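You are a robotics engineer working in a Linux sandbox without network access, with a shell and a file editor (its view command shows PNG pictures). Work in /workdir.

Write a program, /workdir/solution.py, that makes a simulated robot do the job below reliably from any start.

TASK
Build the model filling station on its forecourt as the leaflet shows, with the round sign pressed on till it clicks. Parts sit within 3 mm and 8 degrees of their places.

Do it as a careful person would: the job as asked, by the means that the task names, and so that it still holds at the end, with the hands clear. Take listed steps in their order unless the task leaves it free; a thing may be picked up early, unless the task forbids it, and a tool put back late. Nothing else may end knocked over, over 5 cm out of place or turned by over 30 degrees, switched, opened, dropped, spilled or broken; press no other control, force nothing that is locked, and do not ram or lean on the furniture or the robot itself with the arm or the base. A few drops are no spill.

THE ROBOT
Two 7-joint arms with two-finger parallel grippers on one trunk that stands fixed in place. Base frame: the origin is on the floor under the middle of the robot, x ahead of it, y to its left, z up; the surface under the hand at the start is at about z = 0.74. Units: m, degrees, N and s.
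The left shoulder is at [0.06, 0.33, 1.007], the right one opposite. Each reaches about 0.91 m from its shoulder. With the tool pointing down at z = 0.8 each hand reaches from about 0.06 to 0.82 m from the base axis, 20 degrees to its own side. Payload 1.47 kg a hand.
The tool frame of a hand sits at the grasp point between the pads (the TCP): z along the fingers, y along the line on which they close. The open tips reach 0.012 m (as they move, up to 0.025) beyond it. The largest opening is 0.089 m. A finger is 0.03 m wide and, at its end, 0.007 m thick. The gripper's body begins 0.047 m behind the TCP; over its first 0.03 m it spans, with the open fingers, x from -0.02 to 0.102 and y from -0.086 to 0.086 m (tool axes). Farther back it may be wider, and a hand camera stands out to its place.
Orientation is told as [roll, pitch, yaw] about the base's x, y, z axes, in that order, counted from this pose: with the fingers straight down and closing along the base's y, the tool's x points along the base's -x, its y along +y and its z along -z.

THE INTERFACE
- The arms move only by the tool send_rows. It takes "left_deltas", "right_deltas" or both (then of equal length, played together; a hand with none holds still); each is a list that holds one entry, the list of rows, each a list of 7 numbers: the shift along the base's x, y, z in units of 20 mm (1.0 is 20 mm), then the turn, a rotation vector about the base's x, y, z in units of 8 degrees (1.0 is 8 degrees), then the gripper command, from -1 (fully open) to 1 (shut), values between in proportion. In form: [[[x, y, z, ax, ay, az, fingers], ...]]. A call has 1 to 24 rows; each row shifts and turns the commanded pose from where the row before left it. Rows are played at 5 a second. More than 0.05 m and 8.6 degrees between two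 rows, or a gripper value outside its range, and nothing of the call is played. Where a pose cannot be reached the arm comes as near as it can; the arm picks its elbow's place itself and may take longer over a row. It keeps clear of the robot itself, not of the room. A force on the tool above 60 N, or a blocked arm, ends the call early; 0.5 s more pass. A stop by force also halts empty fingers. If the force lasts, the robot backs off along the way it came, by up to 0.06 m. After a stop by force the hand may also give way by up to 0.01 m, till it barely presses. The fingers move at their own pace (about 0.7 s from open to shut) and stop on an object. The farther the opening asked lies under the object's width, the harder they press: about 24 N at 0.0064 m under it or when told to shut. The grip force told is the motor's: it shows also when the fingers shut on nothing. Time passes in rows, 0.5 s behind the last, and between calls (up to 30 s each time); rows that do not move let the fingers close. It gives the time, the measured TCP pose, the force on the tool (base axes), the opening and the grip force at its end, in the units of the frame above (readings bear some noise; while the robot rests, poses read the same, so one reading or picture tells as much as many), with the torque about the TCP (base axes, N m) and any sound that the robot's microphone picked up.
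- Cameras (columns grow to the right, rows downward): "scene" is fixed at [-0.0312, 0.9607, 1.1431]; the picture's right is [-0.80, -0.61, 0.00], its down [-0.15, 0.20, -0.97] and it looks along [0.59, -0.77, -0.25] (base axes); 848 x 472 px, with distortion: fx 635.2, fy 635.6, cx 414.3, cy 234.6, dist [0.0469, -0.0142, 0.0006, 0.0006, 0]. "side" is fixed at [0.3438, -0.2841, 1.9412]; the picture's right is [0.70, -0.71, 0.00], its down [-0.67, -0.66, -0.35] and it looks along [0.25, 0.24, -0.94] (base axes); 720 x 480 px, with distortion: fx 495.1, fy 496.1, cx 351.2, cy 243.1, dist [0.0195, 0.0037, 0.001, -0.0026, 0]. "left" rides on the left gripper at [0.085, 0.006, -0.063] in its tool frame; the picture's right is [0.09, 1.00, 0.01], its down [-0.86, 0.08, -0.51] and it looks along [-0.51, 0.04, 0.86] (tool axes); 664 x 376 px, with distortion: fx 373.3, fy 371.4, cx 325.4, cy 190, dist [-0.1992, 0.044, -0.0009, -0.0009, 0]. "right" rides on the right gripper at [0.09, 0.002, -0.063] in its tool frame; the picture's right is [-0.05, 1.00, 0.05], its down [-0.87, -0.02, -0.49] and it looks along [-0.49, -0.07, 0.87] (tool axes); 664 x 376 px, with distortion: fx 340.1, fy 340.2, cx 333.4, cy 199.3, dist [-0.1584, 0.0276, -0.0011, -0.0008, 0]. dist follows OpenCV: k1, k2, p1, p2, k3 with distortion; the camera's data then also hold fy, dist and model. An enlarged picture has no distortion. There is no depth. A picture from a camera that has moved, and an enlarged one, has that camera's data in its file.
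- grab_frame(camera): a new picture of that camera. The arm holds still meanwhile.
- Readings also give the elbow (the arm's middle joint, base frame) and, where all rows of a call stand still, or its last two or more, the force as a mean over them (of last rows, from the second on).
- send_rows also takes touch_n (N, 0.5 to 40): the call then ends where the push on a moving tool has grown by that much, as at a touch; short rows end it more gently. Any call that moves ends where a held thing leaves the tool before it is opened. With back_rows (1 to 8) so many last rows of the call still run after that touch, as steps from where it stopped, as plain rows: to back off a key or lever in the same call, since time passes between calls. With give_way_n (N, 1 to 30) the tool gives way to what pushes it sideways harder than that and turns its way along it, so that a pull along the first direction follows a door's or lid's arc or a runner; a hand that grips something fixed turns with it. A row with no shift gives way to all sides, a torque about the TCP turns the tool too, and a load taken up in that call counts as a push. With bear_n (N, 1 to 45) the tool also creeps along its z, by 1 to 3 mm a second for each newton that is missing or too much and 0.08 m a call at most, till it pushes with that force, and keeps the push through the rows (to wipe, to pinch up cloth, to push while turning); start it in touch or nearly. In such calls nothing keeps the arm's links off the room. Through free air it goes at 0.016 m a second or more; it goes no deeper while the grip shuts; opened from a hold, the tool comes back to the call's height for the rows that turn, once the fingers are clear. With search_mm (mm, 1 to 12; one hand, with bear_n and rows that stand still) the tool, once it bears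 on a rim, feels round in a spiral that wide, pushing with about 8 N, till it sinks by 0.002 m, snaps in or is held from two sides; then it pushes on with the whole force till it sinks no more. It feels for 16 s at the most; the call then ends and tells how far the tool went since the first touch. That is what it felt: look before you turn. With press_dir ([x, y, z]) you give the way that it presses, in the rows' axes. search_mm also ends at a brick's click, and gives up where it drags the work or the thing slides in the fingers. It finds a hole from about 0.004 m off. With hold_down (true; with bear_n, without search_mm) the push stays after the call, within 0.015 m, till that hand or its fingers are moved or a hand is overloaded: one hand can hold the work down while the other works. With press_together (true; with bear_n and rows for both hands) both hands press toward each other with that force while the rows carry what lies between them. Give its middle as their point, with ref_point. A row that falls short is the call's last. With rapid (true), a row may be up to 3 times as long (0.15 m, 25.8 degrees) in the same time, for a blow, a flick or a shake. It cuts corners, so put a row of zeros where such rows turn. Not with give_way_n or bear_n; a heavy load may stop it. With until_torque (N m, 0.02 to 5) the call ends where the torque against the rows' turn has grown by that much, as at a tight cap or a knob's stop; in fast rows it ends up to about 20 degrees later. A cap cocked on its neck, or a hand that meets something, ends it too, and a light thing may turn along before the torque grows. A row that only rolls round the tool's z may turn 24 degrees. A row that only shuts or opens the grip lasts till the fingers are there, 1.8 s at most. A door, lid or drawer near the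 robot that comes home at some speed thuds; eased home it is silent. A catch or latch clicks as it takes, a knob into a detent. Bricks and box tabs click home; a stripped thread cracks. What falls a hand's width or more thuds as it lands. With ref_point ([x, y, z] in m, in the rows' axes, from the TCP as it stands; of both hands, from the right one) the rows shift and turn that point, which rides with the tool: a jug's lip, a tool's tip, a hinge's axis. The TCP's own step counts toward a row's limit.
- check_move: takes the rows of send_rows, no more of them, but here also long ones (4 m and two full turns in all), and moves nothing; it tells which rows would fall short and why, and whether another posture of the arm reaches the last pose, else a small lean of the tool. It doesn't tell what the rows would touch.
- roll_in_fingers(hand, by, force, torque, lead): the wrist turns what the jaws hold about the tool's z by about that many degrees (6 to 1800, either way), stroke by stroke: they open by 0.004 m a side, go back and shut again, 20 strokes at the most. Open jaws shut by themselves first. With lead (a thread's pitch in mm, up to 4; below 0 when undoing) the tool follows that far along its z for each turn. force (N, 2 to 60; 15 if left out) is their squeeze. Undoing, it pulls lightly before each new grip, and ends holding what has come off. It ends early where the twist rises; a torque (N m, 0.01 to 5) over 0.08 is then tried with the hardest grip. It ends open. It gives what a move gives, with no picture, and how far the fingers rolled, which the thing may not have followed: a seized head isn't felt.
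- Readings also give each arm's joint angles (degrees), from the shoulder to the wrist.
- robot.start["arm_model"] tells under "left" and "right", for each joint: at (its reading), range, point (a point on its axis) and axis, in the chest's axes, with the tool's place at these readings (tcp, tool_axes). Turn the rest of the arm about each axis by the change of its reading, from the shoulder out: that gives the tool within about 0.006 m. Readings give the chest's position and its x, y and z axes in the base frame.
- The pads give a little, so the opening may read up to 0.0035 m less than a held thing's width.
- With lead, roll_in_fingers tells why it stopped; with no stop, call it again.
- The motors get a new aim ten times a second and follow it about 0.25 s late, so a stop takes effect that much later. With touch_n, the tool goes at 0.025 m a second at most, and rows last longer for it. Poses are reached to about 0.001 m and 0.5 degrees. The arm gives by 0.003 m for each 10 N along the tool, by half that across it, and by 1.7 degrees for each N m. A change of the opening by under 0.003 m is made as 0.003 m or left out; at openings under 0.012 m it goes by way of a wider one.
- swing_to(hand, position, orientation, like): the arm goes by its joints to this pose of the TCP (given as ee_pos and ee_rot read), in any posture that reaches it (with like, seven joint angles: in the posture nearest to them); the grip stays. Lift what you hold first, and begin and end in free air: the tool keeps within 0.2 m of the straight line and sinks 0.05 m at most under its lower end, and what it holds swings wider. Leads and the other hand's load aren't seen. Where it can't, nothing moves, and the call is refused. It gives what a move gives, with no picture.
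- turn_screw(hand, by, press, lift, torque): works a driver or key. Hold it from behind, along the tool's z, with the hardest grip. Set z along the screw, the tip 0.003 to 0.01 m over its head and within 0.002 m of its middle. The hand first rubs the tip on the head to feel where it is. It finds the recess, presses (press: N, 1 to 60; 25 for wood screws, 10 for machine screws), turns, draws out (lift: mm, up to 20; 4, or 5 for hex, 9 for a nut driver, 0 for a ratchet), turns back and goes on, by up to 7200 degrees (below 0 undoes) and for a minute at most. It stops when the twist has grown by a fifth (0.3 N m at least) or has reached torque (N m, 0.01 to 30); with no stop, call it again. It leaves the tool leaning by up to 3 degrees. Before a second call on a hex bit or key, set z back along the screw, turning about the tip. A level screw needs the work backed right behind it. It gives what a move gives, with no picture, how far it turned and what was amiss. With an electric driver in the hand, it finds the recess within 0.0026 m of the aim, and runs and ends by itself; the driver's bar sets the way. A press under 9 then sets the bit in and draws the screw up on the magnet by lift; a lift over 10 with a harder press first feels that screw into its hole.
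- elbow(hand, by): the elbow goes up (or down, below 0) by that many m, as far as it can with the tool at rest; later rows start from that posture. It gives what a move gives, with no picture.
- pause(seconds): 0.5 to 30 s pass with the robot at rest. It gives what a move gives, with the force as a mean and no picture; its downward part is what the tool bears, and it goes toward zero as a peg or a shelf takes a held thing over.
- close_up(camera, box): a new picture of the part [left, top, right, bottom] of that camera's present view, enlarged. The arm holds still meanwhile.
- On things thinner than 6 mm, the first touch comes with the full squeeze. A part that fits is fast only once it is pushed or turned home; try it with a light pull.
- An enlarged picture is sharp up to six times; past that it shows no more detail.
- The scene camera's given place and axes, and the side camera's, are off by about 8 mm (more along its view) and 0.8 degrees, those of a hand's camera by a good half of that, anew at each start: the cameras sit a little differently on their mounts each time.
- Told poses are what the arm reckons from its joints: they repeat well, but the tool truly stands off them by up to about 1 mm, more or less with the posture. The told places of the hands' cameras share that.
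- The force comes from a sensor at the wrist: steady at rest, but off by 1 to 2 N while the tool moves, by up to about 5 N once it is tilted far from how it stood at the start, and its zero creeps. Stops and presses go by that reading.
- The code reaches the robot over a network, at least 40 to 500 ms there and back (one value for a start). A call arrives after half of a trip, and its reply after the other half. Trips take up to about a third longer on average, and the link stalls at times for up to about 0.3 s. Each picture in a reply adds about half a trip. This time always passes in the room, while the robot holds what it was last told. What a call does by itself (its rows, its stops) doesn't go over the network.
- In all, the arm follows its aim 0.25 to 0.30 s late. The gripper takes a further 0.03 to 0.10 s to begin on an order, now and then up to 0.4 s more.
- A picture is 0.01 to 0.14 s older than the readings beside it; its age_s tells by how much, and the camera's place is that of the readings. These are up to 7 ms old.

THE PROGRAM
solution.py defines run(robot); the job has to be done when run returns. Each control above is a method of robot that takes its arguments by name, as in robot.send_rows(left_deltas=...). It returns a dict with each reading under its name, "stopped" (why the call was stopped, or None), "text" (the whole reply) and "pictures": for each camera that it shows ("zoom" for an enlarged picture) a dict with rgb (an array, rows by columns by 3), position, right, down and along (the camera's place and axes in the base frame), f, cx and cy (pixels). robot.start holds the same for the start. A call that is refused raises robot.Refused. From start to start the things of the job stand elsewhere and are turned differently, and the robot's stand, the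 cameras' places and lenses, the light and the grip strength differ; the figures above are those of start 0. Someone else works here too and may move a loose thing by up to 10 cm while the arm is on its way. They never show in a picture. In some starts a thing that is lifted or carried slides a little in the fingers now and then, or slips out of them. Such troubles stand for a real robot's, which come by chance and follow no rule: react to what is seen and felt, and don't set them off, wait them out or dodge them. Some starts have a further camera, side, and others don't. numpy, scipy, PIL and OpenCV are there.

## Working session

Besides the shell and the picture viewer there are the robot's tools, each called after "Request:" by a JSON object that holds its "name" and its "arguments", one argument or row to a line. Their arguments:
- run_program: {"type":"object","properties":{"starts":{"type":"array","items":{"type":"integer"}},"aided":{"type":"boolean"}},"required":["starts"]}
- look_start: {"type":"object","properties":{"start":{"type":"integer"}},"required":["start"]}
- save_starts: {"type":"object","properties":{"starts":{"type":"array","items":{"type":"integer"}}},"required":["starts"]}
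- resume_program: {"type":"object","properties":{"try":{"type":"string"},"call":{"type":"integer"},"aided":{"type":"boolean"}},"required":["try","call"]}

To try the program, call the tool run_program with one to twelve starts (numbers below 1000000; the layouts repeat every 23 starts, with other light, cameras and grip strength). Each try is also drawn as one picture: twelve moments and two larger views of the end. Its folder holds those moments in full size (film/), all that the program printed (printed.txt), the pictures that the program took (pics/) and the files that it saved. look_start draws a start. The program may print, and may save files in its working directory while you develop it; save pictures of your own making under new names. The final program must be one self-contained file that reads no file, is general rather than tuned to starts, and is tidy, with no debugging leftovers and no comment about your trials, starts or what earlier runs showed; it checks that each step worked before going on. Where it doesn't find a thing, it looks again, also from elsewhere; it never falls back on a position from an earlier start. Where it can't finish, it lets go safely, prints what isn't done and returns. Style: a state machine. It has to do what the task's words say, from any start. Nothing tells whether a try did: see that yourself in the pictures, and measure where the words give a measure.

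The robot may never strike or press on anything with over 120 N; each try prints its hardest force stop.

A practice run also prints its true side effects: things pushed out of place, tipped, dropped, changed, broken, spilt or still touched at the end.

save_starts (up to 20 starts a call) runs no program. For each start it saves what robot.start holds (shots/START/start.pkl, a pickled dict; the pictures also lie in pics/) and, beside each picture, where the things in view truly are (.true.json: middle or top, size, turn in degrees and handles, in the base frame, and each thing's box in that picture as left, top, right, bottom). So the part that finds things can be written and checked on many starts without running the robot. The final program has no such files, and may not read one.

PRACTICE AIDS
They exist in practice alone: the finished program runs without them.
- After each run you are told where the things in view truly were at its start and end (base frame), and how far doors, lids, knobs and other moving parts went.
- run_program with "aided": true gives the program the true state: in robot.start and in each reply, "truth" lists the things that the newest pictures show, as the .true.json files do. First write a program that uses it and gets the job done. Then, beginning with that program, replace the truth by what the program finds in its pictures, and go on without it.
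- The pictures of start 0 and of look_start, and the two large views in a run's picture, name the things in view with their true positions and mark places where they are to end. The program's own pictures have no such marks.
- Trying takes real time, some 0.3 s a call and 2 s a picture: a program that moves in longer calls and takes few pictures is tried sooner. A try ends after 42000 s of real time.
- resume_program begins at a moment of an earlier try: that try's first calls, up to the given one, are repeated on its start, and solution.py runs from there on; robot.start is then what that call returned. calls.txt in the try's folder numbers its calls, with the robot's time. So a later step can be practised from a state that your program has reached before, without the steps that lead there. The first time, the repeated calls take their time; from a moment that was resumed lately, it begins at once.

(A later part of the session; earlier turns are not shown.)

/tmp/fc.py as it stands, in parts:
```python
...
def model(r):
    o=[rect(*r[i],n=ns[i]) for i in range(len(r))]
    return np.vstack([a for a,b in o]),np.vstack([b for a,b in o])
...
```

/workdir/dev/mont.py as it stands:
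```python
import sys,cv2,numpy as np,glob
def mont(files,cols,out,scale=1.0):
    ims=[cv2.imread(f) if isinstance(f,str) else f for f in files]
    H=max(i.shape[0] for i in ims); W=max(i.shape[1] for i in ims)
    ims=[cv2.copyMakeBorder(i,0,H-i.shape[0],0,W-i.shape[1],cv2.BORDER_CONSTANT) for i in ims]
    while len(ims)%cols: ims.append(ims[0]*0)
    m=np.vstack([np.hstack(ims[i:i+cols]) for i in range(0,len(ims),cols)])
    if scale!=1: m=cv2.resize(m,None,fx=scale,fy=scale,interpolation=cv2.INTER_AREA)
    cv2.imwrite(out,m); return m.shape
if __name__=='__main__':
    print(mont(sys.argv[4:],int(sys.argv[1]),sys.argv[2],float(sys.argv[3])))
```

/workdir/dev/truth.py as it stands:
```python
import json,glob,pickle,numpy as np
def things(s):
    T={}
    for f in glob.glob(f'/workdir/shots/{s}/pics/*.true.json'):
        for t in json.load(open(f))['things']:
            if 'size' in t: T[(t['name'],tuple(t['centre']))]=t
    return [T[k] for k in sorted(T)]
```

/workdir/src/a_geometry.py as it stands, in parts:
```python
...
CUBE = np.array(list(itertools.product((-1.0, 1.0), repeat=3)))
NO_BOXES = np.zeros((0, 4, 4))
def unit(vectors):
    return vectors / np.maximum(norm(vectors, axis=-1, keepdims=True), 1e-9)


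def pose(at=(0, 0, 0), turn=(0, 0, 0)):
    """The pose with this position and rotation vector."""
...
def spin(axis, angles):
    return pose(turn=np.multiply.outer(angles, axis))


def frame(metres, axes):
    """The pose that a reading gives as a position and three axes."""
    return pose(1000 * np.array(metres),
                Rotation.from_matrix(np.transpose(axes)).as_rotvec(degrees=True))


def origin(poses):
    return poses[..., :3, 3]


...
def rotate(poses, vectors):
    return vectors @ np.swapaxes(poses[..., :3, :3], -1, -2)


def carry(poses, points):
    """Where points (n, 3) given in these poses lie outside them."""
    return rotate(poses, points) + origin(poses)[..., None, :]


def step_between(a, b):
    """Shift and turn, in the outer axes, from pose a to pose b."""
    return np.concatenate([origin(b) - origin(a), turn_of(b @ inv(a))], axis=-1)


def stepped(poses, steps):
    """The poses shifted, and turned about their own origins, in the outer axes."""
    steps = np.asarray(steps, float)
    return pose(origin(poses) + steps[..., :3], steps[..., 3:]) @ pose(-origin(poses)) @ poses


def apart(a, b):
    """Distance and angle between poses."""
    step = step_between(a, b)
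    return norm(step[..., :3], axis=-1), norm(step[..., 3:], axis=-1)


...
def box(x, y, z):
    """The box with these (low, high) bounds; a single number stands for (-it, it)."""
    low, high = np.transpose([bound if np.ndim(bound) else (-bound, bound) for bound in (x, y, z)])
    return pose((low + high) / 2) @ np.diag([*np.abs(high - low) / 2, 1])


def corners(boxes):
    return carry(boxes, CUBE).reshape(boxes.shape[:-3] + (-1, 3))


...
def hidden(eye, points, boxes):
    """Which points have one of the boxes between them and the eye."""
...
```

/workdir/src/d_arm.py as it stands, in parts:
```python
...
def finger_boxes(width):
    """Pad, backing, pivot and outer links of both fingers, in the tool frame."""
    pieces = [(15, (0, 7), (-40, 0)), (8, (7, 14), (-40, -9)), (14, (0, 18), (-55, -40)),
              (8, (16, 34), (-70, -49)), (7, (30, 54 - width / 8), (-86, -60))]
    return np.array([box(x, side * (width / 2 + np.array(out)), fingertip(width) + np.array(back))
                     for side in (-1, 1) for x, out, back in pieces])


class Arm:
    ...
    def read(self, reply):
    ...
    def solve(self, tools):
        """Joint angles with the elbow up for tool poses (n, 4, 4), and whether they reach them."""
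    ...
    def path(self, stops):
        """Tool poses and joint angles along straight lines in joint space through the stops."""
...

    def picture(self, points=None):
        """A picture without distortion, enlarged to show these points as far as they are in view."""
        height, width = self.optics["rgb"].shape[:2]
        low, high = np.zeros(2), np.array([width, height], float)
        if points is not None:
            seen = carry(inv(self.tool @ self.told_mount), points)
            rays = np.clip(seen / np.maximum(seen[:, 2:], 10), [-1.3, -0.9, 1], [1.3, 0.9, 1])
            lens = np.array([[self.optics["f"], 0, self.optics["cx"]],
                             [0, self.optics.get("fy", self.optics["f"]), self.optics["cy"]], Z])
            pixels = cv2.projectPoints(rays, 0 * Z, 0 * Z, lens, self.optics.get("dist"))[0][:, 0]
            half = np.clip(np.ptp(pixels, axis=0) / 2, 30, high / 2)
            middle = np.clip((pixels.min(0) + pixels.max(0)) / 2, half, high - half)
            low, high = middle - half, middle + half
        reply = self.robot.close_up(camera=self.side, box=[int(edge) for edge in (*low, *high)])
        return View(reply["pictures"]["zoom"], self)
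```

View /workdir/tmp/m.png

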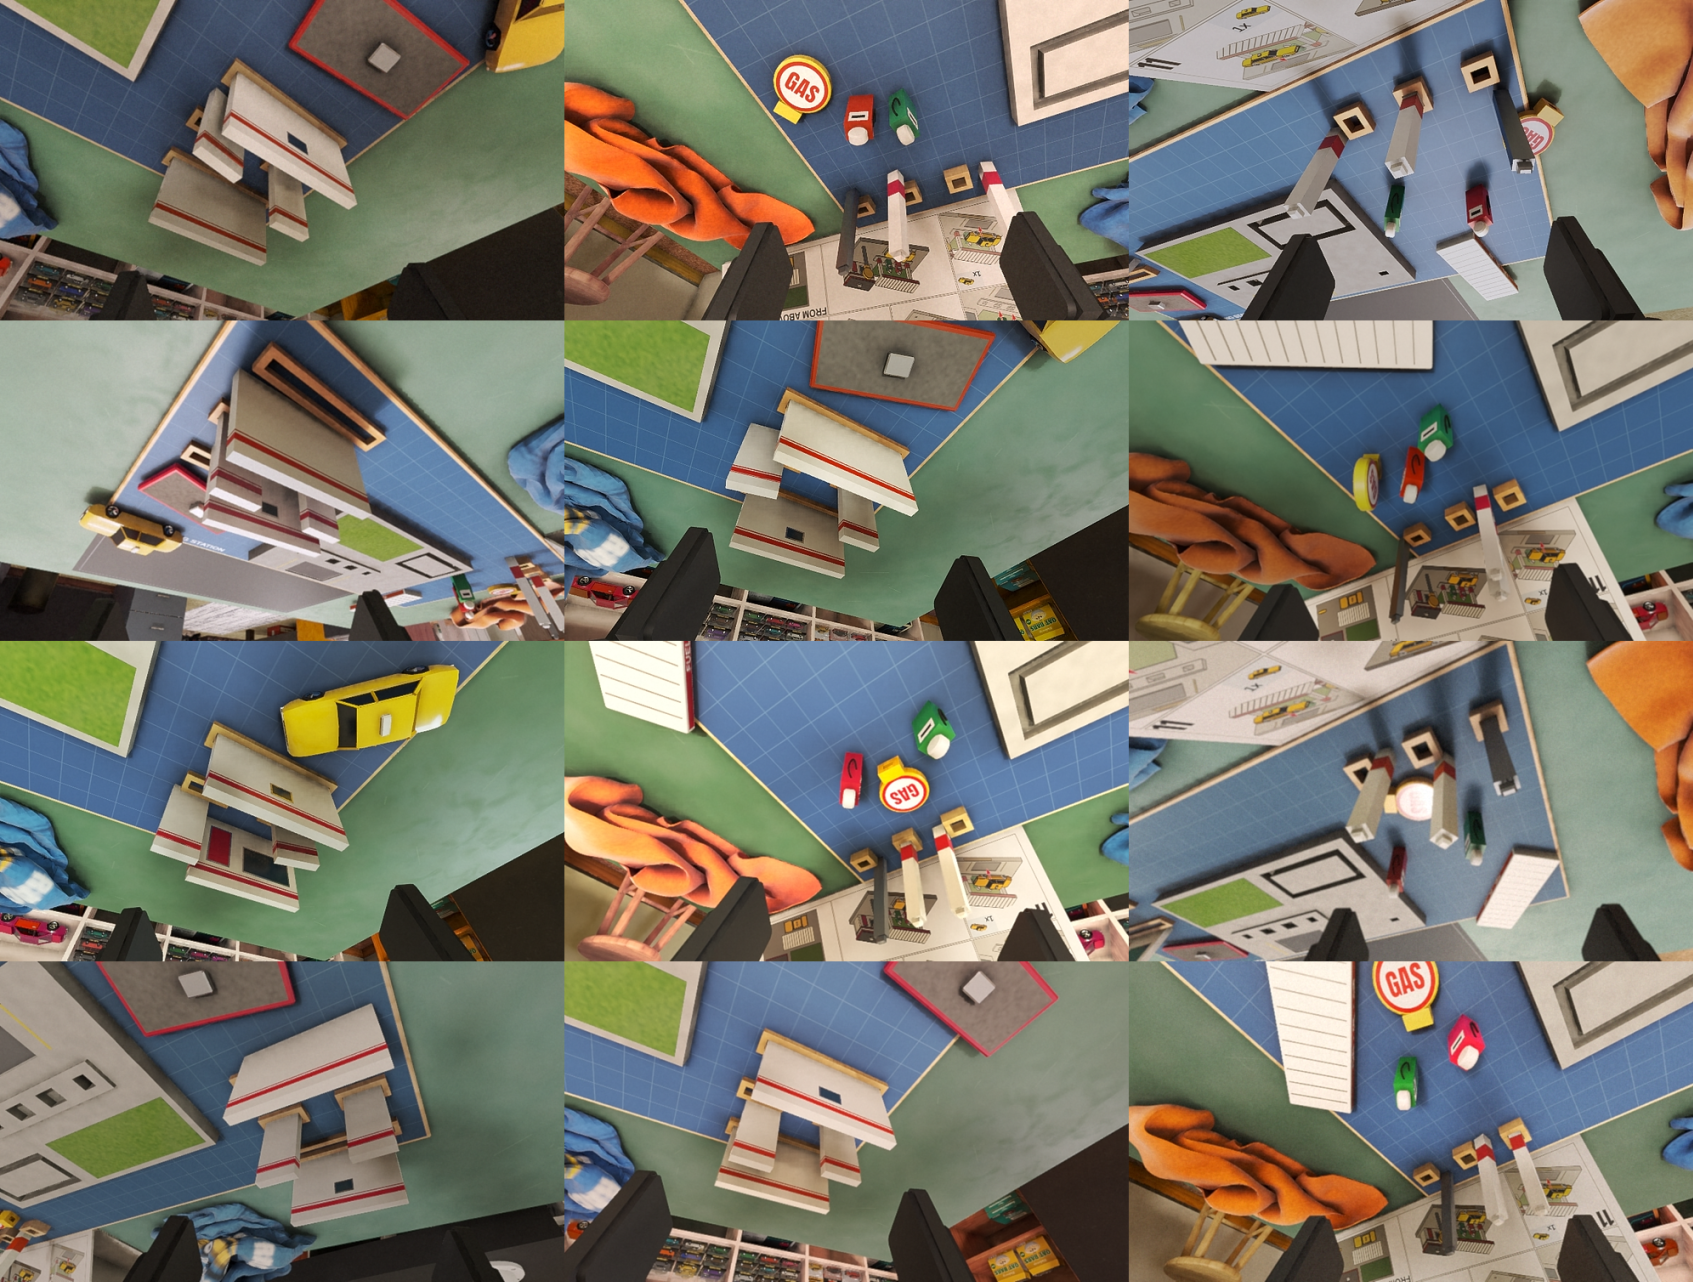

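```bash
cd /workdir && cat > src/b_shapes.py <<'EOF'


# ---------------------------------------------------------------------------- the kit

# Hue, hue spread, range of saturation, range of brightness.
COLOURS = {
    "white": (0, 999, (-1, 0.30), (0.30, 2)),
    "grey": (0, 999, (-1, 0.30), (0.15, 0.80)),
    "dark": (0, 999, (-1, 2), (-1, 0.34)),
    "red": (357, 22, (0.42, 2), (0.12, 2)),
    "yellow": (53, 14, (0.30, 2), (0.25, 2)),
    "green": (138, 30, (0.48, 2), (0.08, 2)),
    "grass": (85, 24, (0.33, 2), (0.20, 2)),
    "blue": (214, 24, (0.22, 2), (0.12, 2)),
    "wood": (33, 15, (0.30, 0.75), (0.25, 2)),
    "table": (130, 55, (0.07, 0.55), (0.15, 2)),
}
CHANNEL = {name: index for index, name in enumerate(COLOURS)}


class Shape:
    """What a thing looks like, what room it takes and where it can be held.

    Its origin is the middle of its foot, with z up as it stands in the finished model.
    """

    def __init__(self, name, period=180):
        self.name = name
        self.twins = spin(Z, np.arange(0, 360, period))  # turns that leave it looking the same
        self.solids = NO_BOXES
        self.edges = np.zeros((0, 4, 3))  # point, normal of one face, of the other, direction
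        self.spots = np.zeros((0, 2, 3))  # point, normal
        self.channels = np.zeros(0, int)
        self.weights = np.zeros(0)
        self.holds = []  # (pose with y along the line of closing, width)

    def solid(self, piece):
        self.solids = np.concatenate([self.solids, piece[None]])

    def edge(self, a, b, normal, other_normal):
        count = int(np.clip(norm(b - a) / 2.5, 3, 20))
        rest = np.broadcast_to([normal, other_normal, unit(b - a)], (count, 3, 3))
        points = np.linspace(a, b, count + 2)[1:-1, None]
        self.edges = np.concatenate([self.edges, np.concatenate([points, rest], axis=1)])

    def outline(self, points, normal, closed=True):
        points, normal = np.array(points, float), unit(np.array(normal, float))
        for a, b in list(zip(points, np.roll(points, -1, axis=0)))[:None if closed else -1]:
            self.edge(a, b, normal, normal)

    def dots(self, points, normals, colour, weight=1.0):
        spots = np.stack(np.broadcast_arrays(points, unit(np.array(normals, float))), axis=1)
        self.spots = np.concatenate([self.spots, spots])
        self.channels = np.r_[self.channels, [CHANNEL[colour]] * len(spots)]
        self.weights = np.r_[self.weights, [weight / len(spots)] * len(spots)]

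    def patch(self, piece, faces, colour, weight=1.0, outlined=True):
        """Colours these faces of a box, over whatever colour was there."""
        covered = np.abs(carry(inv(piece), self.spots[:, 0])).max(1, initial=0) < 1.01
        covered &= (self.spots[:, 1] @ np.transpose(faces)).max(1, initial=0) > 0.9
        self.spots, self.channels, self.weights = (
            table[~covered] for table in (self.spots, self.channels, self.weights))
        for normal in faces:
            u, v = np.roll(normal, 1), np.roll(normal, 2)
            counts = [int(np.clip(norm(rotate(piece, side)) / 3, 1, 5)) for side in (u, v)]
            grid = [normal + a * u + b * v
                    for a, b in itertools.product(*[np.linspace(-1, 1, 2 * n + 1)[1::2] for n in counts])]
            self.dots(carry(piece, np.array(grid)), normal, colour, weight)
            if outlined:
                self.outline(carry(piece, normal + np.array([u + v, u - v, -u - v, v - u])), normal)

    def block(self, piece, colour, weight=1.0):
        self.solid(piece)
        self.patch(piece, [X, -X, Y, -Y, Z, -Z], colour, weight, outlined=False)
        for along, a, b in itertools.product((X, Y, Z), (-1, 1), (-1, 1)):
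            u, v = a * np.roll(along, 1), b * np.roll(along, 2)
            self.edge(*carry(piece, np.array([u + v - along, u + v + along])), u, v)

    def hold(self, axis, width, *points):
        closing = pose(turn=unit(np.cross(Y, axis)) * np.degrees(np.arccos(axis[1])))
        self.holds += [(pose(point) @ closing, width) for point in points]

    def finished(self):
        """Shuffles the marks, so that the first few of them stand for all."""
        order = np.random.default_rng(0).permutation
        self.edges = self.edges[order(len(self.edges))]
        mixed = order(len(self.spots))
        self.spots, self.channels, self.weights = self.spots[mixed], self.channels[mixed], self.weights[mixed]
        self.corners = corners(self.solids)
        self.middle = (self.corners.min(0) + self.corners.max(0)) / 2
        self.radius = norm(self.corners - self.middle, axis=1).max()
        return self

    def resting(self, up):
        """Its pose on a level surface through the origin, with this direction of it upward."""
        axis = unit(np.cross(up, Z)) if abs(up[2]) < 1 else X
        turned = spin(axis, np.degrees(np.arccos(up[2]))) @ pose(-self.middle)
        return pose(-Z * carry(turned, self.corners)[:, 2].min()) @ turned


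def wall(name, half, period=180):
    shape = Shape(name, period)
    shape.block(box(half, 4, (0, 76)), "white")
    shape.patch(box(half, 4, (62, 67)), [Y, -Y], "red", 1.5)
    shape.patch(box(half, 4, (62, 67)), [X, -X], "red", 0.3, outlined=False)
    shape.hold(Y, 8, (0, 0, 64))
    if half < 40:
        shape.hold(X, 2 * half, (0, 0, 64), (0, 0, 40))
    else:
        shape.hold(Y, 8, (-30, 0, 64), (30, 0, 64), (-44, 0, 45), (44, 0, 45))
        shape.hold(Z, 76, (-30, 0, 38), (0, 0, 38), (30, 0, 38))
    return shape


def back_wall():
    shape = wall("long wall", 55)
    shape.patch(box(9.5, 4, (43, 55)), [Y, -Y], "dark", 0.7)
    return shape.finished()


def shop_front():
    shape = wall("shop front", 55, period=360)
    shape.patch(box(9.5, 4, (43, 55)), [Y], "white", 0.7, outlined=False)
    shape.patch(box((-45, 5), 4, (24, 54)), [-Y], "dark", 0.7)
    shape.patch(box((20, 42), 4, (12, 54)), [-Y], "red", 0.7)
    return shape.finished()


def roof():
    shape = Shape("roof")
    shape.block(box(58.6, 28.1, (4.2, 11.3)), "red", 0.5)
    shape.patch(box(55.05, 24.75, (4.2, 12.3)), [Z], "grey")
    shape.dots([(x, y, 12) for x in (-50, -25, 0, 25, 50) for y in (-26.5, 26.5)]
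               + [(x, y, 12) for x in (-57, 57) for y in (-15, 0, 15)], Z, "red")
    shape.block(box(8.7, 6.6, (12.3, 18.3)), "white", 0.1)
    shape.solid(box(46.5, 17.3, (0, 4.2)))
    shape.patch(box(46.5, 17.3, (4, 11)), [-Z], "white")
    shape.hold(Y, 57, (0, 0, 8), (-25, 0, 8), (25, 0, 8))
    return shape.finished()


def pump(colour):
    shape = Shape(colour + " pump")
    shape.block(box(10, 7, (0, 46)), colour)
    shape.patch(box(7.1, 7, (29.3, 42)), [Y, -Y], "white", 0.3)
    shape.solid(box(6.5, 4.5, (46, 59)))
    shape.patch(box(5, 4, (49, 58.5)), [Y, -Y, Z], "white", 0.5, outlined=False)
    shape.solid(box(13, 2, (14, 38)))
    shape.hold(Y, 14, (0, 0, 36))
    return shape.finished()


def column():
    shape = Shape("column", period=90)
    shape.block(box(6, 6, (0, 96)), "white")
    shape.patch(box(6, 6, (12, 27)), [X, -X, Y, -Y], "red", 0.7)
    shape.solid(box(3.5, 3.5, (96, 101)))
    for axis in (X, Y):
        shape.hold(axis, 12, (0, 0, 80), (0, 0, 58))
    return shape.finished()


def canopy():
    shape = Shape("canopy")
    shape.block(box(78, 27, (0, 12)), "white")
    shape.patch(box(76, 27, (2, 10)), [Y, -Y], "red", 0.4, outlined=False)
    for x in (-60, 60):
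        shape.patch(box((x - 3.8, x + 3.8), 3.8, (0, 1)), [-Z], "grey", 0.3)
    shape.hold(Y, 54, (0, 0, 6), (-30, 0, 6), (30, 0, 6))
    return shape.finished()


def pole():
    shape = Shape("pole")
    shape.block(box(6, 4, (0, 94)), "dark")
    shape.solid(box(4, 2.3, (94, 100)))
    shape.hold(Y, 8, (0, 0, 78), (0, 0, 56))
    shape.hold(X, 12, (0, 0, 78), (0, 0, 56))
    return shape.finished()


def sign():
    shape = Shape("sign")
    shape.block(box(10, 7, (0, 11)), "yellow", 0.5)
    disc = pose(31 * Z)
    spokes = rotate(spin(Y, np.arange(0, 360, 22.5)), X)
    for angle in (0, 45, 90, 135):
        shape.solid(disc @ spin(Y, angle) @ box(21, 5.15, 8.7))
    shape.dots(carry(disc, 22 * spokes), spokes, "yellow")
    for side in (Y, -Y):
        face = pose(5.15 * side) @ disc
        shape.dots(carry(face, 18.5 * spokes), side, "red")
        shape.dots(carry(face, 14.5 * spokes[np.abs(spokes[:, 2]) > 0.6]), side, "white", 0.5)
        for radius, outer in ((22, spokes), (17, side + 0 * spokes)):
            ring = [carry(face, radius * spokes), side + 0 * spokes, outer, np.cross(spokes, Y)]
            shape.edges = np.concatenate([shape.edges] + 2 * [np.stack(ring, axis=1)])
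    shape.hold(Y, 10.3, (0, 0, 36))
    for spoke in spokes[[0, 1, 2, -1, -2]]:
        shape.hold(spoke, 44, (0, 0, 31))
    return shape.finished()


def taxi():
    shape = Shape("taxi", period=360)
    for piece in (box(55, 19.5, (5, 18)), box(41, 20.5, (0, 16)), box((-25, 11), 15, (18, 33))):
        shape.solid(piece)
    for x, z in (((-52, -36), 20), ((-22, -12), 31), ((0, 9), 31), ((24, 50), 19)):
        shape.patch(box(x, 14, (z - 1, z)), [Z], "yellow", 0.4, outlined=False)
    shape.patch(box(20, 20.4, (7, 16)), [Y, -Y], "yellow", outlined=False)
    for side in (1, -1):
        flank = np.array([1, side, 1])
        shape.outline(flank * [(-31.9, 17.3, 19), (21.2, 17.3, 19), (10, 15.3, 30.3), (-23.1, 15.3, 30.3)],
                      flank * [0, 1, 0.25])
        shape.dots(flank * [(x, 16.3, 24.5) for x in (-22, -14, -7, 3, 10)], flank * [0, 1, 0.25], "dark", 0.5)
        arch = np.array([(-9.5, 20.4, 5.4), (-6.5, 20.4, 14.3), (0, 20.4, 16.8), (6.5, 20.4, 14.3), (9.5, 20.4, 5.4)])
        shape.outline(flank * np.concatenate([arch - 33.75 * X, arch + 33.75 * X]), side * Y, closed=False)
        shape.edge(flank * [-45, 19.5, 17], flank * [45, 19.5, 17], Z, Z)
    for top, bottom in ((11.6, 20.3), (-25.2, -32.5)):
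        normal = (np.sign(top), 0, 1)
        shape.outline([(top, -14, 30.2), (top, 14, 30.2), (bottom, 16, 20.8), (bottom, -16, 20.8)], normal)
        shape.dots([((top + bottom) / 2, y, 25.5) for y in (-9, -3, 3, 9)], normal, "dark", 0.4)
    for x, z in ((54, 16), (-55.5, 18)):
        shape.edge(np.array([x, -13, z]), np.array([x, 13, z]), Z, Z)
    shape.hold(Y, 41, (0, 0, 12), (-20, 0, 12), (20, 0, 12), (-36, 0, 12), (36, 0, 12))
    return shape.finished()


def forecourt():
    def level(x, y, half_x, half_y, z):
        return box((x - half_x, x + half_x), (y - half_y, y + half_y), (z - 1, z))

    shape = Shape("forecourt", period=360)
    shape.block(box(150, 95, (-16, 0)), "white")
    shape.patch(level(-68, 57, 75, 31, 0.4), [Z], "grass")
    shape.patch(level(-40, -66, 43.5, 22.7, 0), [Z], "grey", 0.2)
    shape.solid(level(-40, -12, 78, 14, 4) @ np.diag([1, 1, 7, 1]) @ pose(-0.86 * Z))
    for rim in ((82, 58, 55.3, 26.3, 0), (82, 58, 46.7, 17.7, 0), (118, -62, 6.3, 4.3, 0),
                (-100, -12, 6.3, 6.3, 4), (20, -12, 6.3, 6.3, 4),
                (-60, -12, 10.3, 7.3, 4), (-20, -12, 10.3, 7.3, 4)):
        shape.outline(carry(level(*rim), np.array([Z + X + Y, Z + X - Y, Z - X - Y, Z - X + Y])), Z)
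    return shape.finished()


def leaflet():
    shape = Shape("leaflet", period=360)
    lean = spin(X, -27)
    sheet = Shape("sheet")
    sheet.patch(box(210, (0, 5), (0, 297)), [-Y, Y], "white")
    shape.dots(carry(lean, sheet.spots[:, 0]), rotate(lean, sheet.spots[:, 1]), "white")
    shape.edges = rotate(lean, sheet.edges)
    shape.solid(lean @ box(215, (-5, 10), (0, 302)))
    shape.solid(box(215, (60, 195), (0, 110)))
    return shape.finished()
EOF
cat > src/c_vision.py <<'EOF'


# ---------------------------------------------------------------------------- vision

RANDOM = np.random.default_rng(0)


def camera_pose(picture):
    return frame(picture["position"], [picture["right"], picture["down"], picture["along"]])


def features(rgb):
    """For each pixel: how well it fits each colour, then the doubled direction of its edge."""
    def within(value, low, high, soft):
        return np.clip(np.minimum(value - low, high - value) / soft + 0.5, 0, 1)

    hue, saturation, brightness = cv2.split(cv2.cvtColor(rgb / 255, cv2.COLOR_RGB2HSV))
    layers = [within((hue - middle + 180) % 360 - 180, -spread, spread, 10)
              * within(saturation, *saturations, 0.16) * within(brightness, *brightnesses, 0.12)
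              for middle, spread, saturations, brightnesses in COLOURS.values()]
    smooth = np.sqrt(cv2.GaussianBlur(rgb, (0, 0), 0.7) + 10)
    across, down = (cv2.Sobel(smooth, -1, *order, scale=1 / 8) for order in ((1, 0), (0, 1)))
    strength = (across ** 2 + down ** 2).sum(-1) + 0.08
    for doubled in (down ** 2 - across ** 2, -2 * across * down):
        layers.append(cv2.GaussianBlur(doubled.sum(-1) / strength, (0, 0), 1.5))
    return cv2.GaussianBlur(np.stack(layers, axis=-1), (0, 0), 0.6)


class View:
    """A picture from a hand's camera of things at about this depth."""

    def __init__(self, picture, arm, depth):
        self.arm, self.told = arm, camera_pose(picture)
        self.focal, self.centre = picture["f"], np.array([picture["cx"], picture["cy"]])
        rgb = picture["rgb"].astype(np.float32)
        self.size = np.array(rgb.shape[1::-1])
        self.image = cv2.GaussianBlur(rgb, (0, 0), 0.8)
        self.hand = arm.tool @ finger_boxes(arm.width)
        self.shrink = min(1.0, depth / self.focal / 0.6)
        self.features = features(cv2.resize(rgb, None, fx=self.shrink, fy=self.shrink,
                                            interpolation=cv2.INTER_AREA))
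        self.free = np.zeros(self.features.shape[:2], np.uint8)
        self.free[1:-1, 1:-1] = 1
        for piece in carry(inv(self.camera) @ self.hand, CUBE):
            if piece[:, 2].min() > 15:
                cv2.fillConvexPoly(self.free, cv2.convexHull(np.int32(self.pixels(piece) * self.shrink)), 0)

    @property
    def camera(self):
        return self.told @ self.arm.correction

    def pixels(self, seen):
        """Where points given in the camera's frame lie in the picture."""
        return seen[..., :2] * (self.focal / np.maximum(seen[..., 2:], 1)) + self.centre

    def cells(self, seen):
        """Row and column of the features at these points; outside the picture, of its rim."""
        cell = ((self.pixels(seen) + 0.5) * self.shrink).astype(np.int32)
        return cell[..., 1].clip(0, self.free.shape[0] - 1), cell[..., 0].clip(0, self.free.shape[1] - 1)

    def facing(self, poses, marks):
        """The marks' points in the camera's frame, and which of them face it."""
        relative = (inv(self.camera) @ poses).astype(np.float32)
        seen = carry(relative, marks[:, 0].astype(np.float32))
        eye = -(origin(relative)[..., None, :] @ relative[..., :3, :3])[..., 0, :]
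        heights = [eye @ marks[:, k].T - (marks[:, 0] * marks[:, k]).sum(1) for k in (1, len(marks[0]) // 2)]
        return relative, seen, np.maximum(*heights) > 0.15 * seen[..., 2]

    def unhidden(self, shape, place, marks, others):
        blockers = np.concatenate([place @ shape.solids @ np.diag([0.97, 0.97, 0.97, 1]), others, self.hand])
        return ~hidden(origin(self.camera), carry(place, marks[:, 0] + 0.3 * marks[:, 1]), blockers)


def colour_share(views, points, colours):
    """For each point, the mean fit of the views to one of the colours, and how many views show it."""
    fit, count = 0, 0
    for view in views:
        cell = view.cells(carry(inv(view.camera), points))
        fit = fit + view.free[cell] * view.features[cell][:, colours].max(1)
        count = count + view.free[cell]
    return fit / np.maximum(count, 1), count


def likeness(shape, poses, views, count=None, others=None):
    """How well the shape in each pose fits the views in colour and edges, from 0 to about 1.

    With other boxes given, the poses lie near the first, and what is hidden there is left out.
    """
    spots, edges = shape.spots[:count], shape.edges[:count]
    colour, colour_weight, edge, edge_weight = np.zeros((4, len(poses)))
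    for view in views:
        _, seen, shown = view.facing(poses, spots)
        cell = view.cells(seen)
        shown = shown * view.free[cell] * shape.weights[:count]
        if others is not None:
            shown *= view.unhidden(shape, poses[0], spots, others)
        colour += (shown * view.features[(*cell, shape.channels[:count])]).sum(1)
        colour_weight += shown.sum(1)

        relative, seen, shown = view.facing(poses, edges)
        cell = view.cells(seen)
        shown = shown * view.free[cell]
        if others is not None:
            shown *= view.unhidden(shape, poses[0], edges, others)
        along = rotate(relative, edges[:, 3].astype(np.float32))
        a, b = (along[..., k] * seen[..., 2] - seen[..., k] * along[..., 2] for k in (0, 1))
        agreement = view.features[(*cell, -2)] * (a * a - b * b) + view.features[(*cell, -1)] * 2 * a * b
        edge += (shown * agreement / (a * a + b * b + 100)).sum(1)
        edge_weight += shown.sum(1)
    colour /= colour_weight + 0.02 * shape.weights[:count].sum()
    return colour ** 2 * (0.25 + 1.25 * edge / (edge_weight + 0.03 * len(edges)))


def varied(shape, place, steps, axes):
    """The place shifted, and turned about the shape's middle, by steps in the given axes."""
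    pivot = pose(carry(place, shape.middle)[0] - origin(axes)) @ axes
    return pivot @ pose(steps[..., :3], steps[..., 3:]) @ inv(pivot) @ place


def climb(shape, place, views, slack, others, axes=np.eye(4)):
    """The best likeness near the place by ever smaller random steps, and where it is."""
    for scale in (1, 0.7, 0.5, 0.35, 0.25, 0.17, 0.12):
        steps = RANDOM.normal(size=(160, 6)) * np.multiply(slack, scale) * RANDOM.integers(0, 3, (160, 6)) / 2
        steps[0] = 0
        trials = varied(shape, place, steps, axes)
        scores = likeness(shape, trials, views, 150, others)
        place = trials[scores.argmax()]
    return scores.max(), place


def match_edges(shape, place, view, reach, others):
    """Points of the shape's edges, each with the plane through the camera and the edge seen near it."""
    relative, seen, shown = view.facing(place, shape.edges)
    pixels = view.pixels(seen)
    shown &= ((pixels > 5) & (pixels < view.size - 5)).all(1) & view.unhidden(shape, place, shape.edges, others)
    if not shown.any():
        return np.zeros((2, 0, 3))
    edges, seen, pixels = shape.edges[shown], seen[shown], pixels[shown]
    along = unit(view.pixels(seen + rotate(relative, edges[:, 3])) - pixels)
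    across = along[:, ::-1] * [-1, 1]
    span = np.maximum(2.0, reach * view.focal / seen[:, 2:])
    offsets = np.arange(-np.ceil(span.max()) - 1.5, np.ceil(span.max()) + 2, 0.5)
    profiles = np.mean([
        cv2.remap(view.image, np.float32((pixels + slide * along)[:, None] + offsets[:, None] * across[:, None]),
                  None, cv2.INTER_LINEAR, borderMode=cv2.BORDER_REPLICATE) for slide in (-2, 0, 2)], axis=0)
    slope = norm(profiles[:, 2:] - profiles[:, :-2], axis=2)
    before, here, after, offsets = slope[:, :-2], slope[:, 1:-1], slope[:, 2:], offsets[2:-2]
    peaks = (here >= after) & (here > before) & (here > 4) & (np.abs(offsets) < span)
    best = np.arange(len(edges)), (peaks * np.sqrt(here) * np.exp(-(offsets / span) ** 2)).argmax(1)
    offset = offsets[best[1]] + (before - after)[best] / np.minimum(4 * (before + after - 2 * here)[best], -1e-6)
    planes = np.c_[across, (((view.centre - pixels) * across).sum(1) - offset) / view.focal]
    return np.array([edges[:, 0], unit(planes)])[:, peaks[best]]


def misfits(place, cameras, matches):
    return np.concatenate([(carry(inv(camera) @ place, points) * planes).sum(1)
                           for camera, (points, planes) in zip(cameras, matches)])


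def least_errors(errors, slack, tolerance):
    """Robust least squares for unknowns that should stay within their slack of zero."""
    unknowns, stiffness = np.zeros(len(slack)), 1 / np.square(slack)
    for _ in range(4):
        error = errors(unknowns)
        slopes = np.array([errors(unknowns + nudge) - error for nudge in 1e-3 * np.eye(len(slack))]) / 1e-3
        weighted = slopes * 1000 / (len(error) + 30) / (1 + (error / tolerance) ** 2)
        unknowns -= np.linalg.solve(weighted @ slopes.T + np.diag(stiffness), weighted @ error + stiffness * unknowns)
    return unknowns


def fit(shape, guess, views, slack, others, axes=np.eye(4), reaches=(2.0, 1.2, 0.7, 0.5)):
    """The place near the guess that lays the shape's edges on those in the views."""
    place, cameras = guess, [view.camera for view in views]
    for reach in reaches:
        matches = [match_edges(shape, place, view, reach, others) for view in views]
        step = least_errors(lambda step: misfits(varied(shape, guess, step, axes), cameras, matches),
                            slack, 0.35 * reach)
        place = varied(shape, guess, step, axes)
    return place


def search(shape, views, ground, ups, pitch=3.0, most=6):
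    """Likely places (best first) of the shape, resting with one of these sides up on the ground points."""
    trials = []
    for up in ups:
        rest = shape.resting(up)
        points = carry(rest, shape.spots[:, 0])
        top = np.argmax(points[:, 2] - 0.3 * norm(points[:, :2], axis=1) + 50 * rotate(rest, shape.spots[:, 1])[:, 2])
        share, count = colour_share(views, ground + points[top, 2] * Z, [shape.channels[top]])
        likely = np.nonzero((share > 0.4) & (count >= min(2, len(views))))[0]
        likely = likely[np.argsort(-share[likely] * count[likely] ** 0.25)[:5000]]
        period = 360 / len(shape.twins) if abs(up[2]) == 1 else 360
        reach = norm(carry(rest, shape.corners)[:, :2], axis=1).max()
        turns = spin(Z, np.arange(0, period, min(15, 75 * pitch / reach))) @ pose(-points[top] * [1, 1, 0]) @ rest
        trials.append((pose(ground[likely])[:, None] @ turns).reshape(-1, 4, 4))
    trials = np.concatenate(trials)
    for count, keep in ((12, 20000), (40, 2000), (150, 500)):
        scores = np.concatenate([likeness(shape, batch, views, count) for batch in np.array_split(trials, 12)])
        trials = trials[np.argsort(-scores)[:keep]]
    places = []
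    while len(trials) and len(places) < most:
        places.append(trials[0])
        distance = norm(carry(trials, shape.middle) - carry(trials[0], shape.middle), axis=-1)[:, 0]
        angle = apart(trials[:, None], trials[0] @ shape.twins)[1].min(1)
        trials = trials[(distance > 3 * pitch) | (angle > 40)]
    return places
EOF
python3 - <<'EOF'
s=open('/workdir/src/d_arm.py').read()
s=s.replace('''    def picture(self, points=None):
        """A picture without distortion, enlarged to show these points as far as they are in view."""
        height, width = self.optics["rgb"].shape[:2]
        low, high = np.zeros(2), np.array([width, height], float)
        if points is not None:
            seen = carry(inv(self.tool @ self.told_mount), points)
''','''    def picture(self, points, enlarged=True):
        """A view without distortion of these points, enlarged to them or as wide as it goes."""
        height, width = self.optics["rgb"].shape[:2]
        low, high = np.zeros(2), np.array([width, height], float)
        seen = carry(inv(self.tool @ self.told_mount), points)
        if enlarged:
''').replace('return View(reply["pictures"]["zoom"], self)','return View(reply["pictures"]["zoom"], self, norm(seen.mean(0)))')
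open('/workdir/src/d_arm.py','w').write(s)
EOF
cat > dev/off.py <<'EOF'
"""offline helpers"""
import sys,glob,pickle,time,types; sys.path.insert(0,'/workdir/dev')
exec(''.join(open(f).read() for f in sorted(glob.glob('/workdir/src/*.py'))))
from truth import things
from mont import mont
np.set_printoptions(suppress=True,linewidth=200)
def load(run):
    S,tr=pickle.load(open(run+'/shots.pkl','rb'))[:2]
    arms={h:types.SimpleNamespace(correction=np.eye(4),side=h) for h in('left','right')}; V=[]
    for s in S:
        a=arms[s['side']]; a.tool=s['tool']; a.width=s['width']
        v=View(s,a,s.get('depth',(s['position'][2]*1000-770)/-s['along'][2])); v.tag=s['tag']; v.rgb=s['rgb']; V.append(v)
    return V,tr,arms
def draw(v,items,others=NO_BOXES,k=1):
    im=cv2.resize(v.rgb[...,::-1],None,fx=k,fy=k).copy()
    for sh,P in items:
        _,seen,shown=v.facing(P,sh.edges); shown&=v.unhidden(sh,P,sh.edges,others)
        for u in v.pixels(seen[shown]):
            if abs(u).max()<1e4: cv2.circle(im,(int(((u[0]+.5)*k-.5)*16),int(((u[1]+.5)*k-.5)*16)),12,(0,255,0),-1,cv2.LINE_AA,4)
    return im
def pp(P): return f"{np.round(origin(P),1)} {np.round(Rotation.from_matrix(P[:3,:3]).as_euler('xyz',degrees=True),1)}"
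EOF
cat > tmp/t1.py <<'EOF'
exec(open('/workdir/dev/off.py').read())
FC=forecourt(); out={}
def grid(x,y,z,p): return np.stack(np.meshgrid(np.arange(*x,p),np.arange(*y,p),[z]),-1).reshape(-1,3).astype(float)
for run in sorted(glob.glob('runs/019_*')):
    V,tr,arms=load(run); t0=time.time(); Fs={}
    for h,a in arms.items():
        ov=[v for v in V if v.tag=='over' and v.arm is a]
        c=search(FC,ov,grid((300,1000),(-500,500),748,8),[Z],8,3)
        r=sorted([climb(FC,p,ov,[8,8,12,1,1,3],NO_BOXES) for p in c],key=lambda x:-x[0])
        F=fit(FC,r[0][1],ov,[20,20,20,2,2,5],NO_BOXES,reaches=(5,3,2,1))
        cal=[v for v in V if v.tag=='cal' and v.arm is a]; M=[]
        for v in cal:
            s,P=climb(FC,F,[v],[6,6,6,1,1,1.5],NO_BOXES); P=fit(FC,P,[v],[20,20,20,3,3,3],NO_BOXES,reaches=(3,2,1,.6)); M.append(match_edges(FC,P,v,.6,NO_BOXES))
        F=pose(origin(F),Z*np.degrees(np.arctan2(F[1,0],F[0,0])))
        for tol in(2,.5,.2,.15):
            x=least_errors(lambda x:misfits(stepped(F,x[:6]),[v.camera@pose(x[6:9],x[9:]) for v in cal],M),[20,20,20,.03,.03,5,10,10,10,2,2,2],tol)
            F=stepped(F,x[:6]); a.correction=a.correction@pose(x[6:9],x[9:])
            if tol<1: M=[match_edges(FC,F,v,.6,NO_BOXES) for v in cal]
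        e=misfits(F,[v.camera for v in cal],M); Fs[h]=F
        print(run[5:],h,np.round([x[0] for x in r],2),pp(F),pp(a.correction),len(e),np.median(abs(e)).round(3),np.round([likeness(FC,F[None],[v],None,NO_BOXES)[0] for v in cal],2))
    print(round(time.time()-t0,1)); out[run]=(Fs,{h:a.correction for h,a in arms.items()})
pickle.dump(out,open('tmp/cal.pkl','wb'))
EOF
python3 tmp/t1.py
```

```text
019_start0 left [0.9  0.47 0.42] [626.2  -4.8 763.7] [ -0.    0.  -85.8] [-1.8  2.3 -0.8] [ 0.1  0.2 -0. ] 1887 0.131 [0.89 0.85 0.81 0.91]
019_start0 right [0.88 0.36 0.34] [625.9  -4.6 763.3] [ -0.    0.  -85.8] [2.7 3.2 1.1] [ 0.4 -0.1  0. ] 1947 0.146 [0.57 0.87 0.89 0.88]
3.2
019_start10 left [0.9  0.38 0.33] [614.   -7.4 771.9] [ -0.    0.  -88.6] [-4.2  1.   2.1] [ 0.1 -0.3 -0.1] 1893 0.093 [0.81 0.82 0.83 0.92]
019_start10 right [0.92 0.39 0.32] [613.7  -8.7 771.2] [ -0.   -0.  -88.4] [8.1 0.1 2.3] [0.5 0.  0.1] 1925 0.154 [0.77 0.88 0.9  0.94]
3.3
019_start13 left [0.89 0.89 0.39] [594.3 157.1 753.7] [ -0.   -0.  -87.7] [-10.3   0.1   8.4] [ 0.1  0.4 -0.4] 1929 0.137 [0.87 0.84 0.83 0.93]
019_start13 right [0.93 0.41 0.36] [594.8 157.8 753.5] [ -0.    0.1 -88.2] [-1.1  1.5  2.9] [ 0.2  0.1 -0.1] 1974 0.133 [0.91 0.91 0.61 0.67]
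3.3
019_start19 left [0.92 0.36 0.35] [712.  -21.3 757.7] [-0.  -0.  83.6] [-3.5 -2.7  0.3] [ 0.2  0.7 -0.1] 1945 0.246 [0.43 1.01 0.56 0.51]
019_start19 right [0.85 0.41 0.38] [711.4 -23.4 757.1] [-0.   0.  83.1] [-0.4 -4.  -7.2] [ 0.3 -0.4  0.6] 1877 0.105 [0.42 0.96 0.84 0.99]
3.1
019_start2 left [0.89 0.37 0.37] [652.1   3.5 767.1] [ -0.    0.1 -98. ] [-5.8 -2.2  5.2] [ 0.2 -0.1 -0.2] 1957 0.13 [0.48 0.85 0.68 0.87]
019_start2 right [0.84 0.42 0.42] [652.3   4.2 766.9] [ -0.    0.1 -98.1] [ 0.7  1.7 -2.8] [-0.  -0.3  0.3] 1862 0.095 [0.78 0.77 0.73 0.87]
3.2
019_start9 left [0.8  0.79 0.33] [693.1  32.3 757.2] [ 0.  -0.  81.8] [ 5.   1.7 -2.3] [-0.2  0.2 -0.1] 1951 0.093 [0.63 0.93 0.46 0.36]
019_start9 right [0.91 0.42 0.4 ] [692.4  31.6 759.6] [ 0.   0.1 81.6] [ 0.5 -0.6 -5.9] [0.2 0.2 0.1] 1745 0.188 [0.42 0.96 0.71 0.37]
3.0
```

```bash
cd /workdir && cat > tmp/t2.py <<'EOF'
exec(open('/workdir/dev/off.py').read())
FC=forecourt(); out=pickle.load(open('tmp/cal.pkl','rb')); ims=[]
for run in ['runs/019_start19','runs/019_start9','runs/019_start10']:
    V,tr,arms=load(run); Fs,cor=out[run]
    for h,a in arms.items():
        a.correction=cor[h]; F=Fs[h]
        for v in V:
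            if v.arm is a and v.tag=='cal':
                P=fit(FC,F,[v],[20,20,20,3,3,3],NO_BOXES,reaches=(3,2,1,.6,.5)); m=match_edges(FC,P,v,.6,NO_BOXES)
                C=F@inv(P)@v.camera; sc=likeness(FC,P[None],[v],None,NO_BOXES)[0]
                print(run[9:],h,np.round(step_between(F,P),2),'cam',np.round(step_between(v.camera,C)[:3],1),np.median(abs(misfits(P,[v.camera],[m]))).round(3),round(sc,2),np.round(v.camera[:3,2],2))
                if sc<.6: ims.append(draw(v,[(FC,P)]))
mont(ims[:6],2,'tmp/m.png')
EOF
python3 tmp/t2.py
```

```text
start19 left [-0.14 -0.04  0.1   0.02 -0.07  0.02] cam [0.4 0.2 0.1] 0.221 0.43 [ 0.57  0.34 -0.75]
start19 left [ 0.01  0.03 -0.07  0.05 -0.02 -0.04] cam [0.1 0.2 0.1] 0.172 1.01 [-0.22  0.13 -0.97]
start19 left [-0.12 -0.23 -0.44 -0.09 -0.2   0.07] cam [ 1.1 -0.1  0.8] 0.262 0.55 [ 0.01 -0.67 -0.74]
start19 left [ 0.04 -0.01  0.13 -0.01 -0.31  0.02] cam [ 1.4 -0.   0.6] 0.169 0.53 [ 0.44 -0.25 -0.86]
start19 right [ 0.13 -0.02 -0.04 -0.02 -0.1  -0.01] cam [ 0.2 -0.1  0.3] 0.083 0.42 [ 0.57 -0.34 -0.75]
start19 right [-0.    0.08 -0.01  0.02  0.07  0.02] cam [-0.3 -0.   0.1] 0.072 0.96 [-0.26  0.01 -0.96]
start19 right [ 0.01  0.03 -0.06 -0.03 -0.07  0.01] cam [ 0.2 -0.1  0.1] 0.123 0.84 [ 0.34  0.57 -0.75]
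start19 right [-0.09 -0.03 -0.15  0.03  0.09 -0.01] cam [-0.2  0.2  0.4] 0.091 1.0 [-0.32  0.59 -0.74]
start9 left [ 0.05 -0.01 -0.02  0.05 -0.03  0.01] cam [0.  0.2 0.2] 0.1 0.62 [ 0.33  0.59 -0.74]
start9 left [ 0.02  0.07  0.14 -0.02  0.03  0.03] cam [-0.1 -0.2 -0.1] 0.055 0.93 [-0.26 -0.   -0.97]
start9 left [ 0.   -0.26 -0.15 -0.07 -0.01 -0.01] cam [-0.   0.   0.5] 0.056 0.46 [ 0.01 -0.81 -0.58]
start9 left [-0.06 -0.05 -0.08  0.    0.01 -0.04] cam [-0.1 -0.1  0. ] 0.092 0.36 [ 0.7  -0.4  -0.59]
start9 right [-0.54  0.07  0.25  0.1  -0.03  0.05] cam [ 0.8  0.5 -0.3] 0.173 0.39 [ 0.58 -0.33 -0.74]
start9 right [ 0.24 -0.05  0.56 -0.06 -0.31  0.  ] cam [ 1.  -0.2 -0.8] 0.092 0.96 [-0.22 -0.13 -0.97]
start9 right [-0.02  0.04  0.17 -0.08 -0.04 -0.01] cam [ 0.2 -0.4 -0.5] 0.161 0.72 [ 0.    0.67 -0.75]
start9 right [-2.22  0.78 -0.49  0.08  0.34  0.34] cam [ 0.1  1.  -0.8] 0.142 0.39 [ 0.7   0.41 -0.59]
start10 left [ 0.01  0.01  0.09  0.02  0.01 -0.01] cam [-0.1  0.1 -0.1] 0.06 0.81 [-0.34 -0.57 -0.75]
start10 left [-0.08  0.12 -0.18  0.03  0.04 -0.01] cam [-0.1  0.   0.3] 0.053 0.82 [-0.43  0.25 -0.87]
start10 left [ 0.2  -0.04 -0.25  0.07 -0.05  0.01] cam [-0.   0.4  0.6] 0.072 0.84 [ 0.34  0.57 -0.75]
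start10 left [-0.17  0.08  0.17  0.04 -0.09  0.05] cam [ 0.6  0.2 -0. ] 0.086 0.92 [ 0.43 -0.25 -0.87]
start10 right [-0.01  0.13 -0.26  0.08  0.05 -0.07] cam [0.  0.3 0.6] 0.106 0.78 [-0.33  0.58 -0.75]
start10 right [-0.06  0.11 -0.05 -0.07  0.11  0.03] cam [-0.3 -0.4  0.3] 0.142 0.88 [-0.42 -0.24 -0.87]
start10 right [-0.01  0.03  0.31 -0.09  0.13 -0.04] cam [-0.6 -0.4 -0.2] 0.168 0.9 [ 0.34 -0.58 -0.74]
start10 right [-0.19 -0.03  0.06 -0.    0.02  0.06] cam [ 0.   0.2 -0.1] 0.119 0.94 [ 0.43  0.26 -0.86]
```

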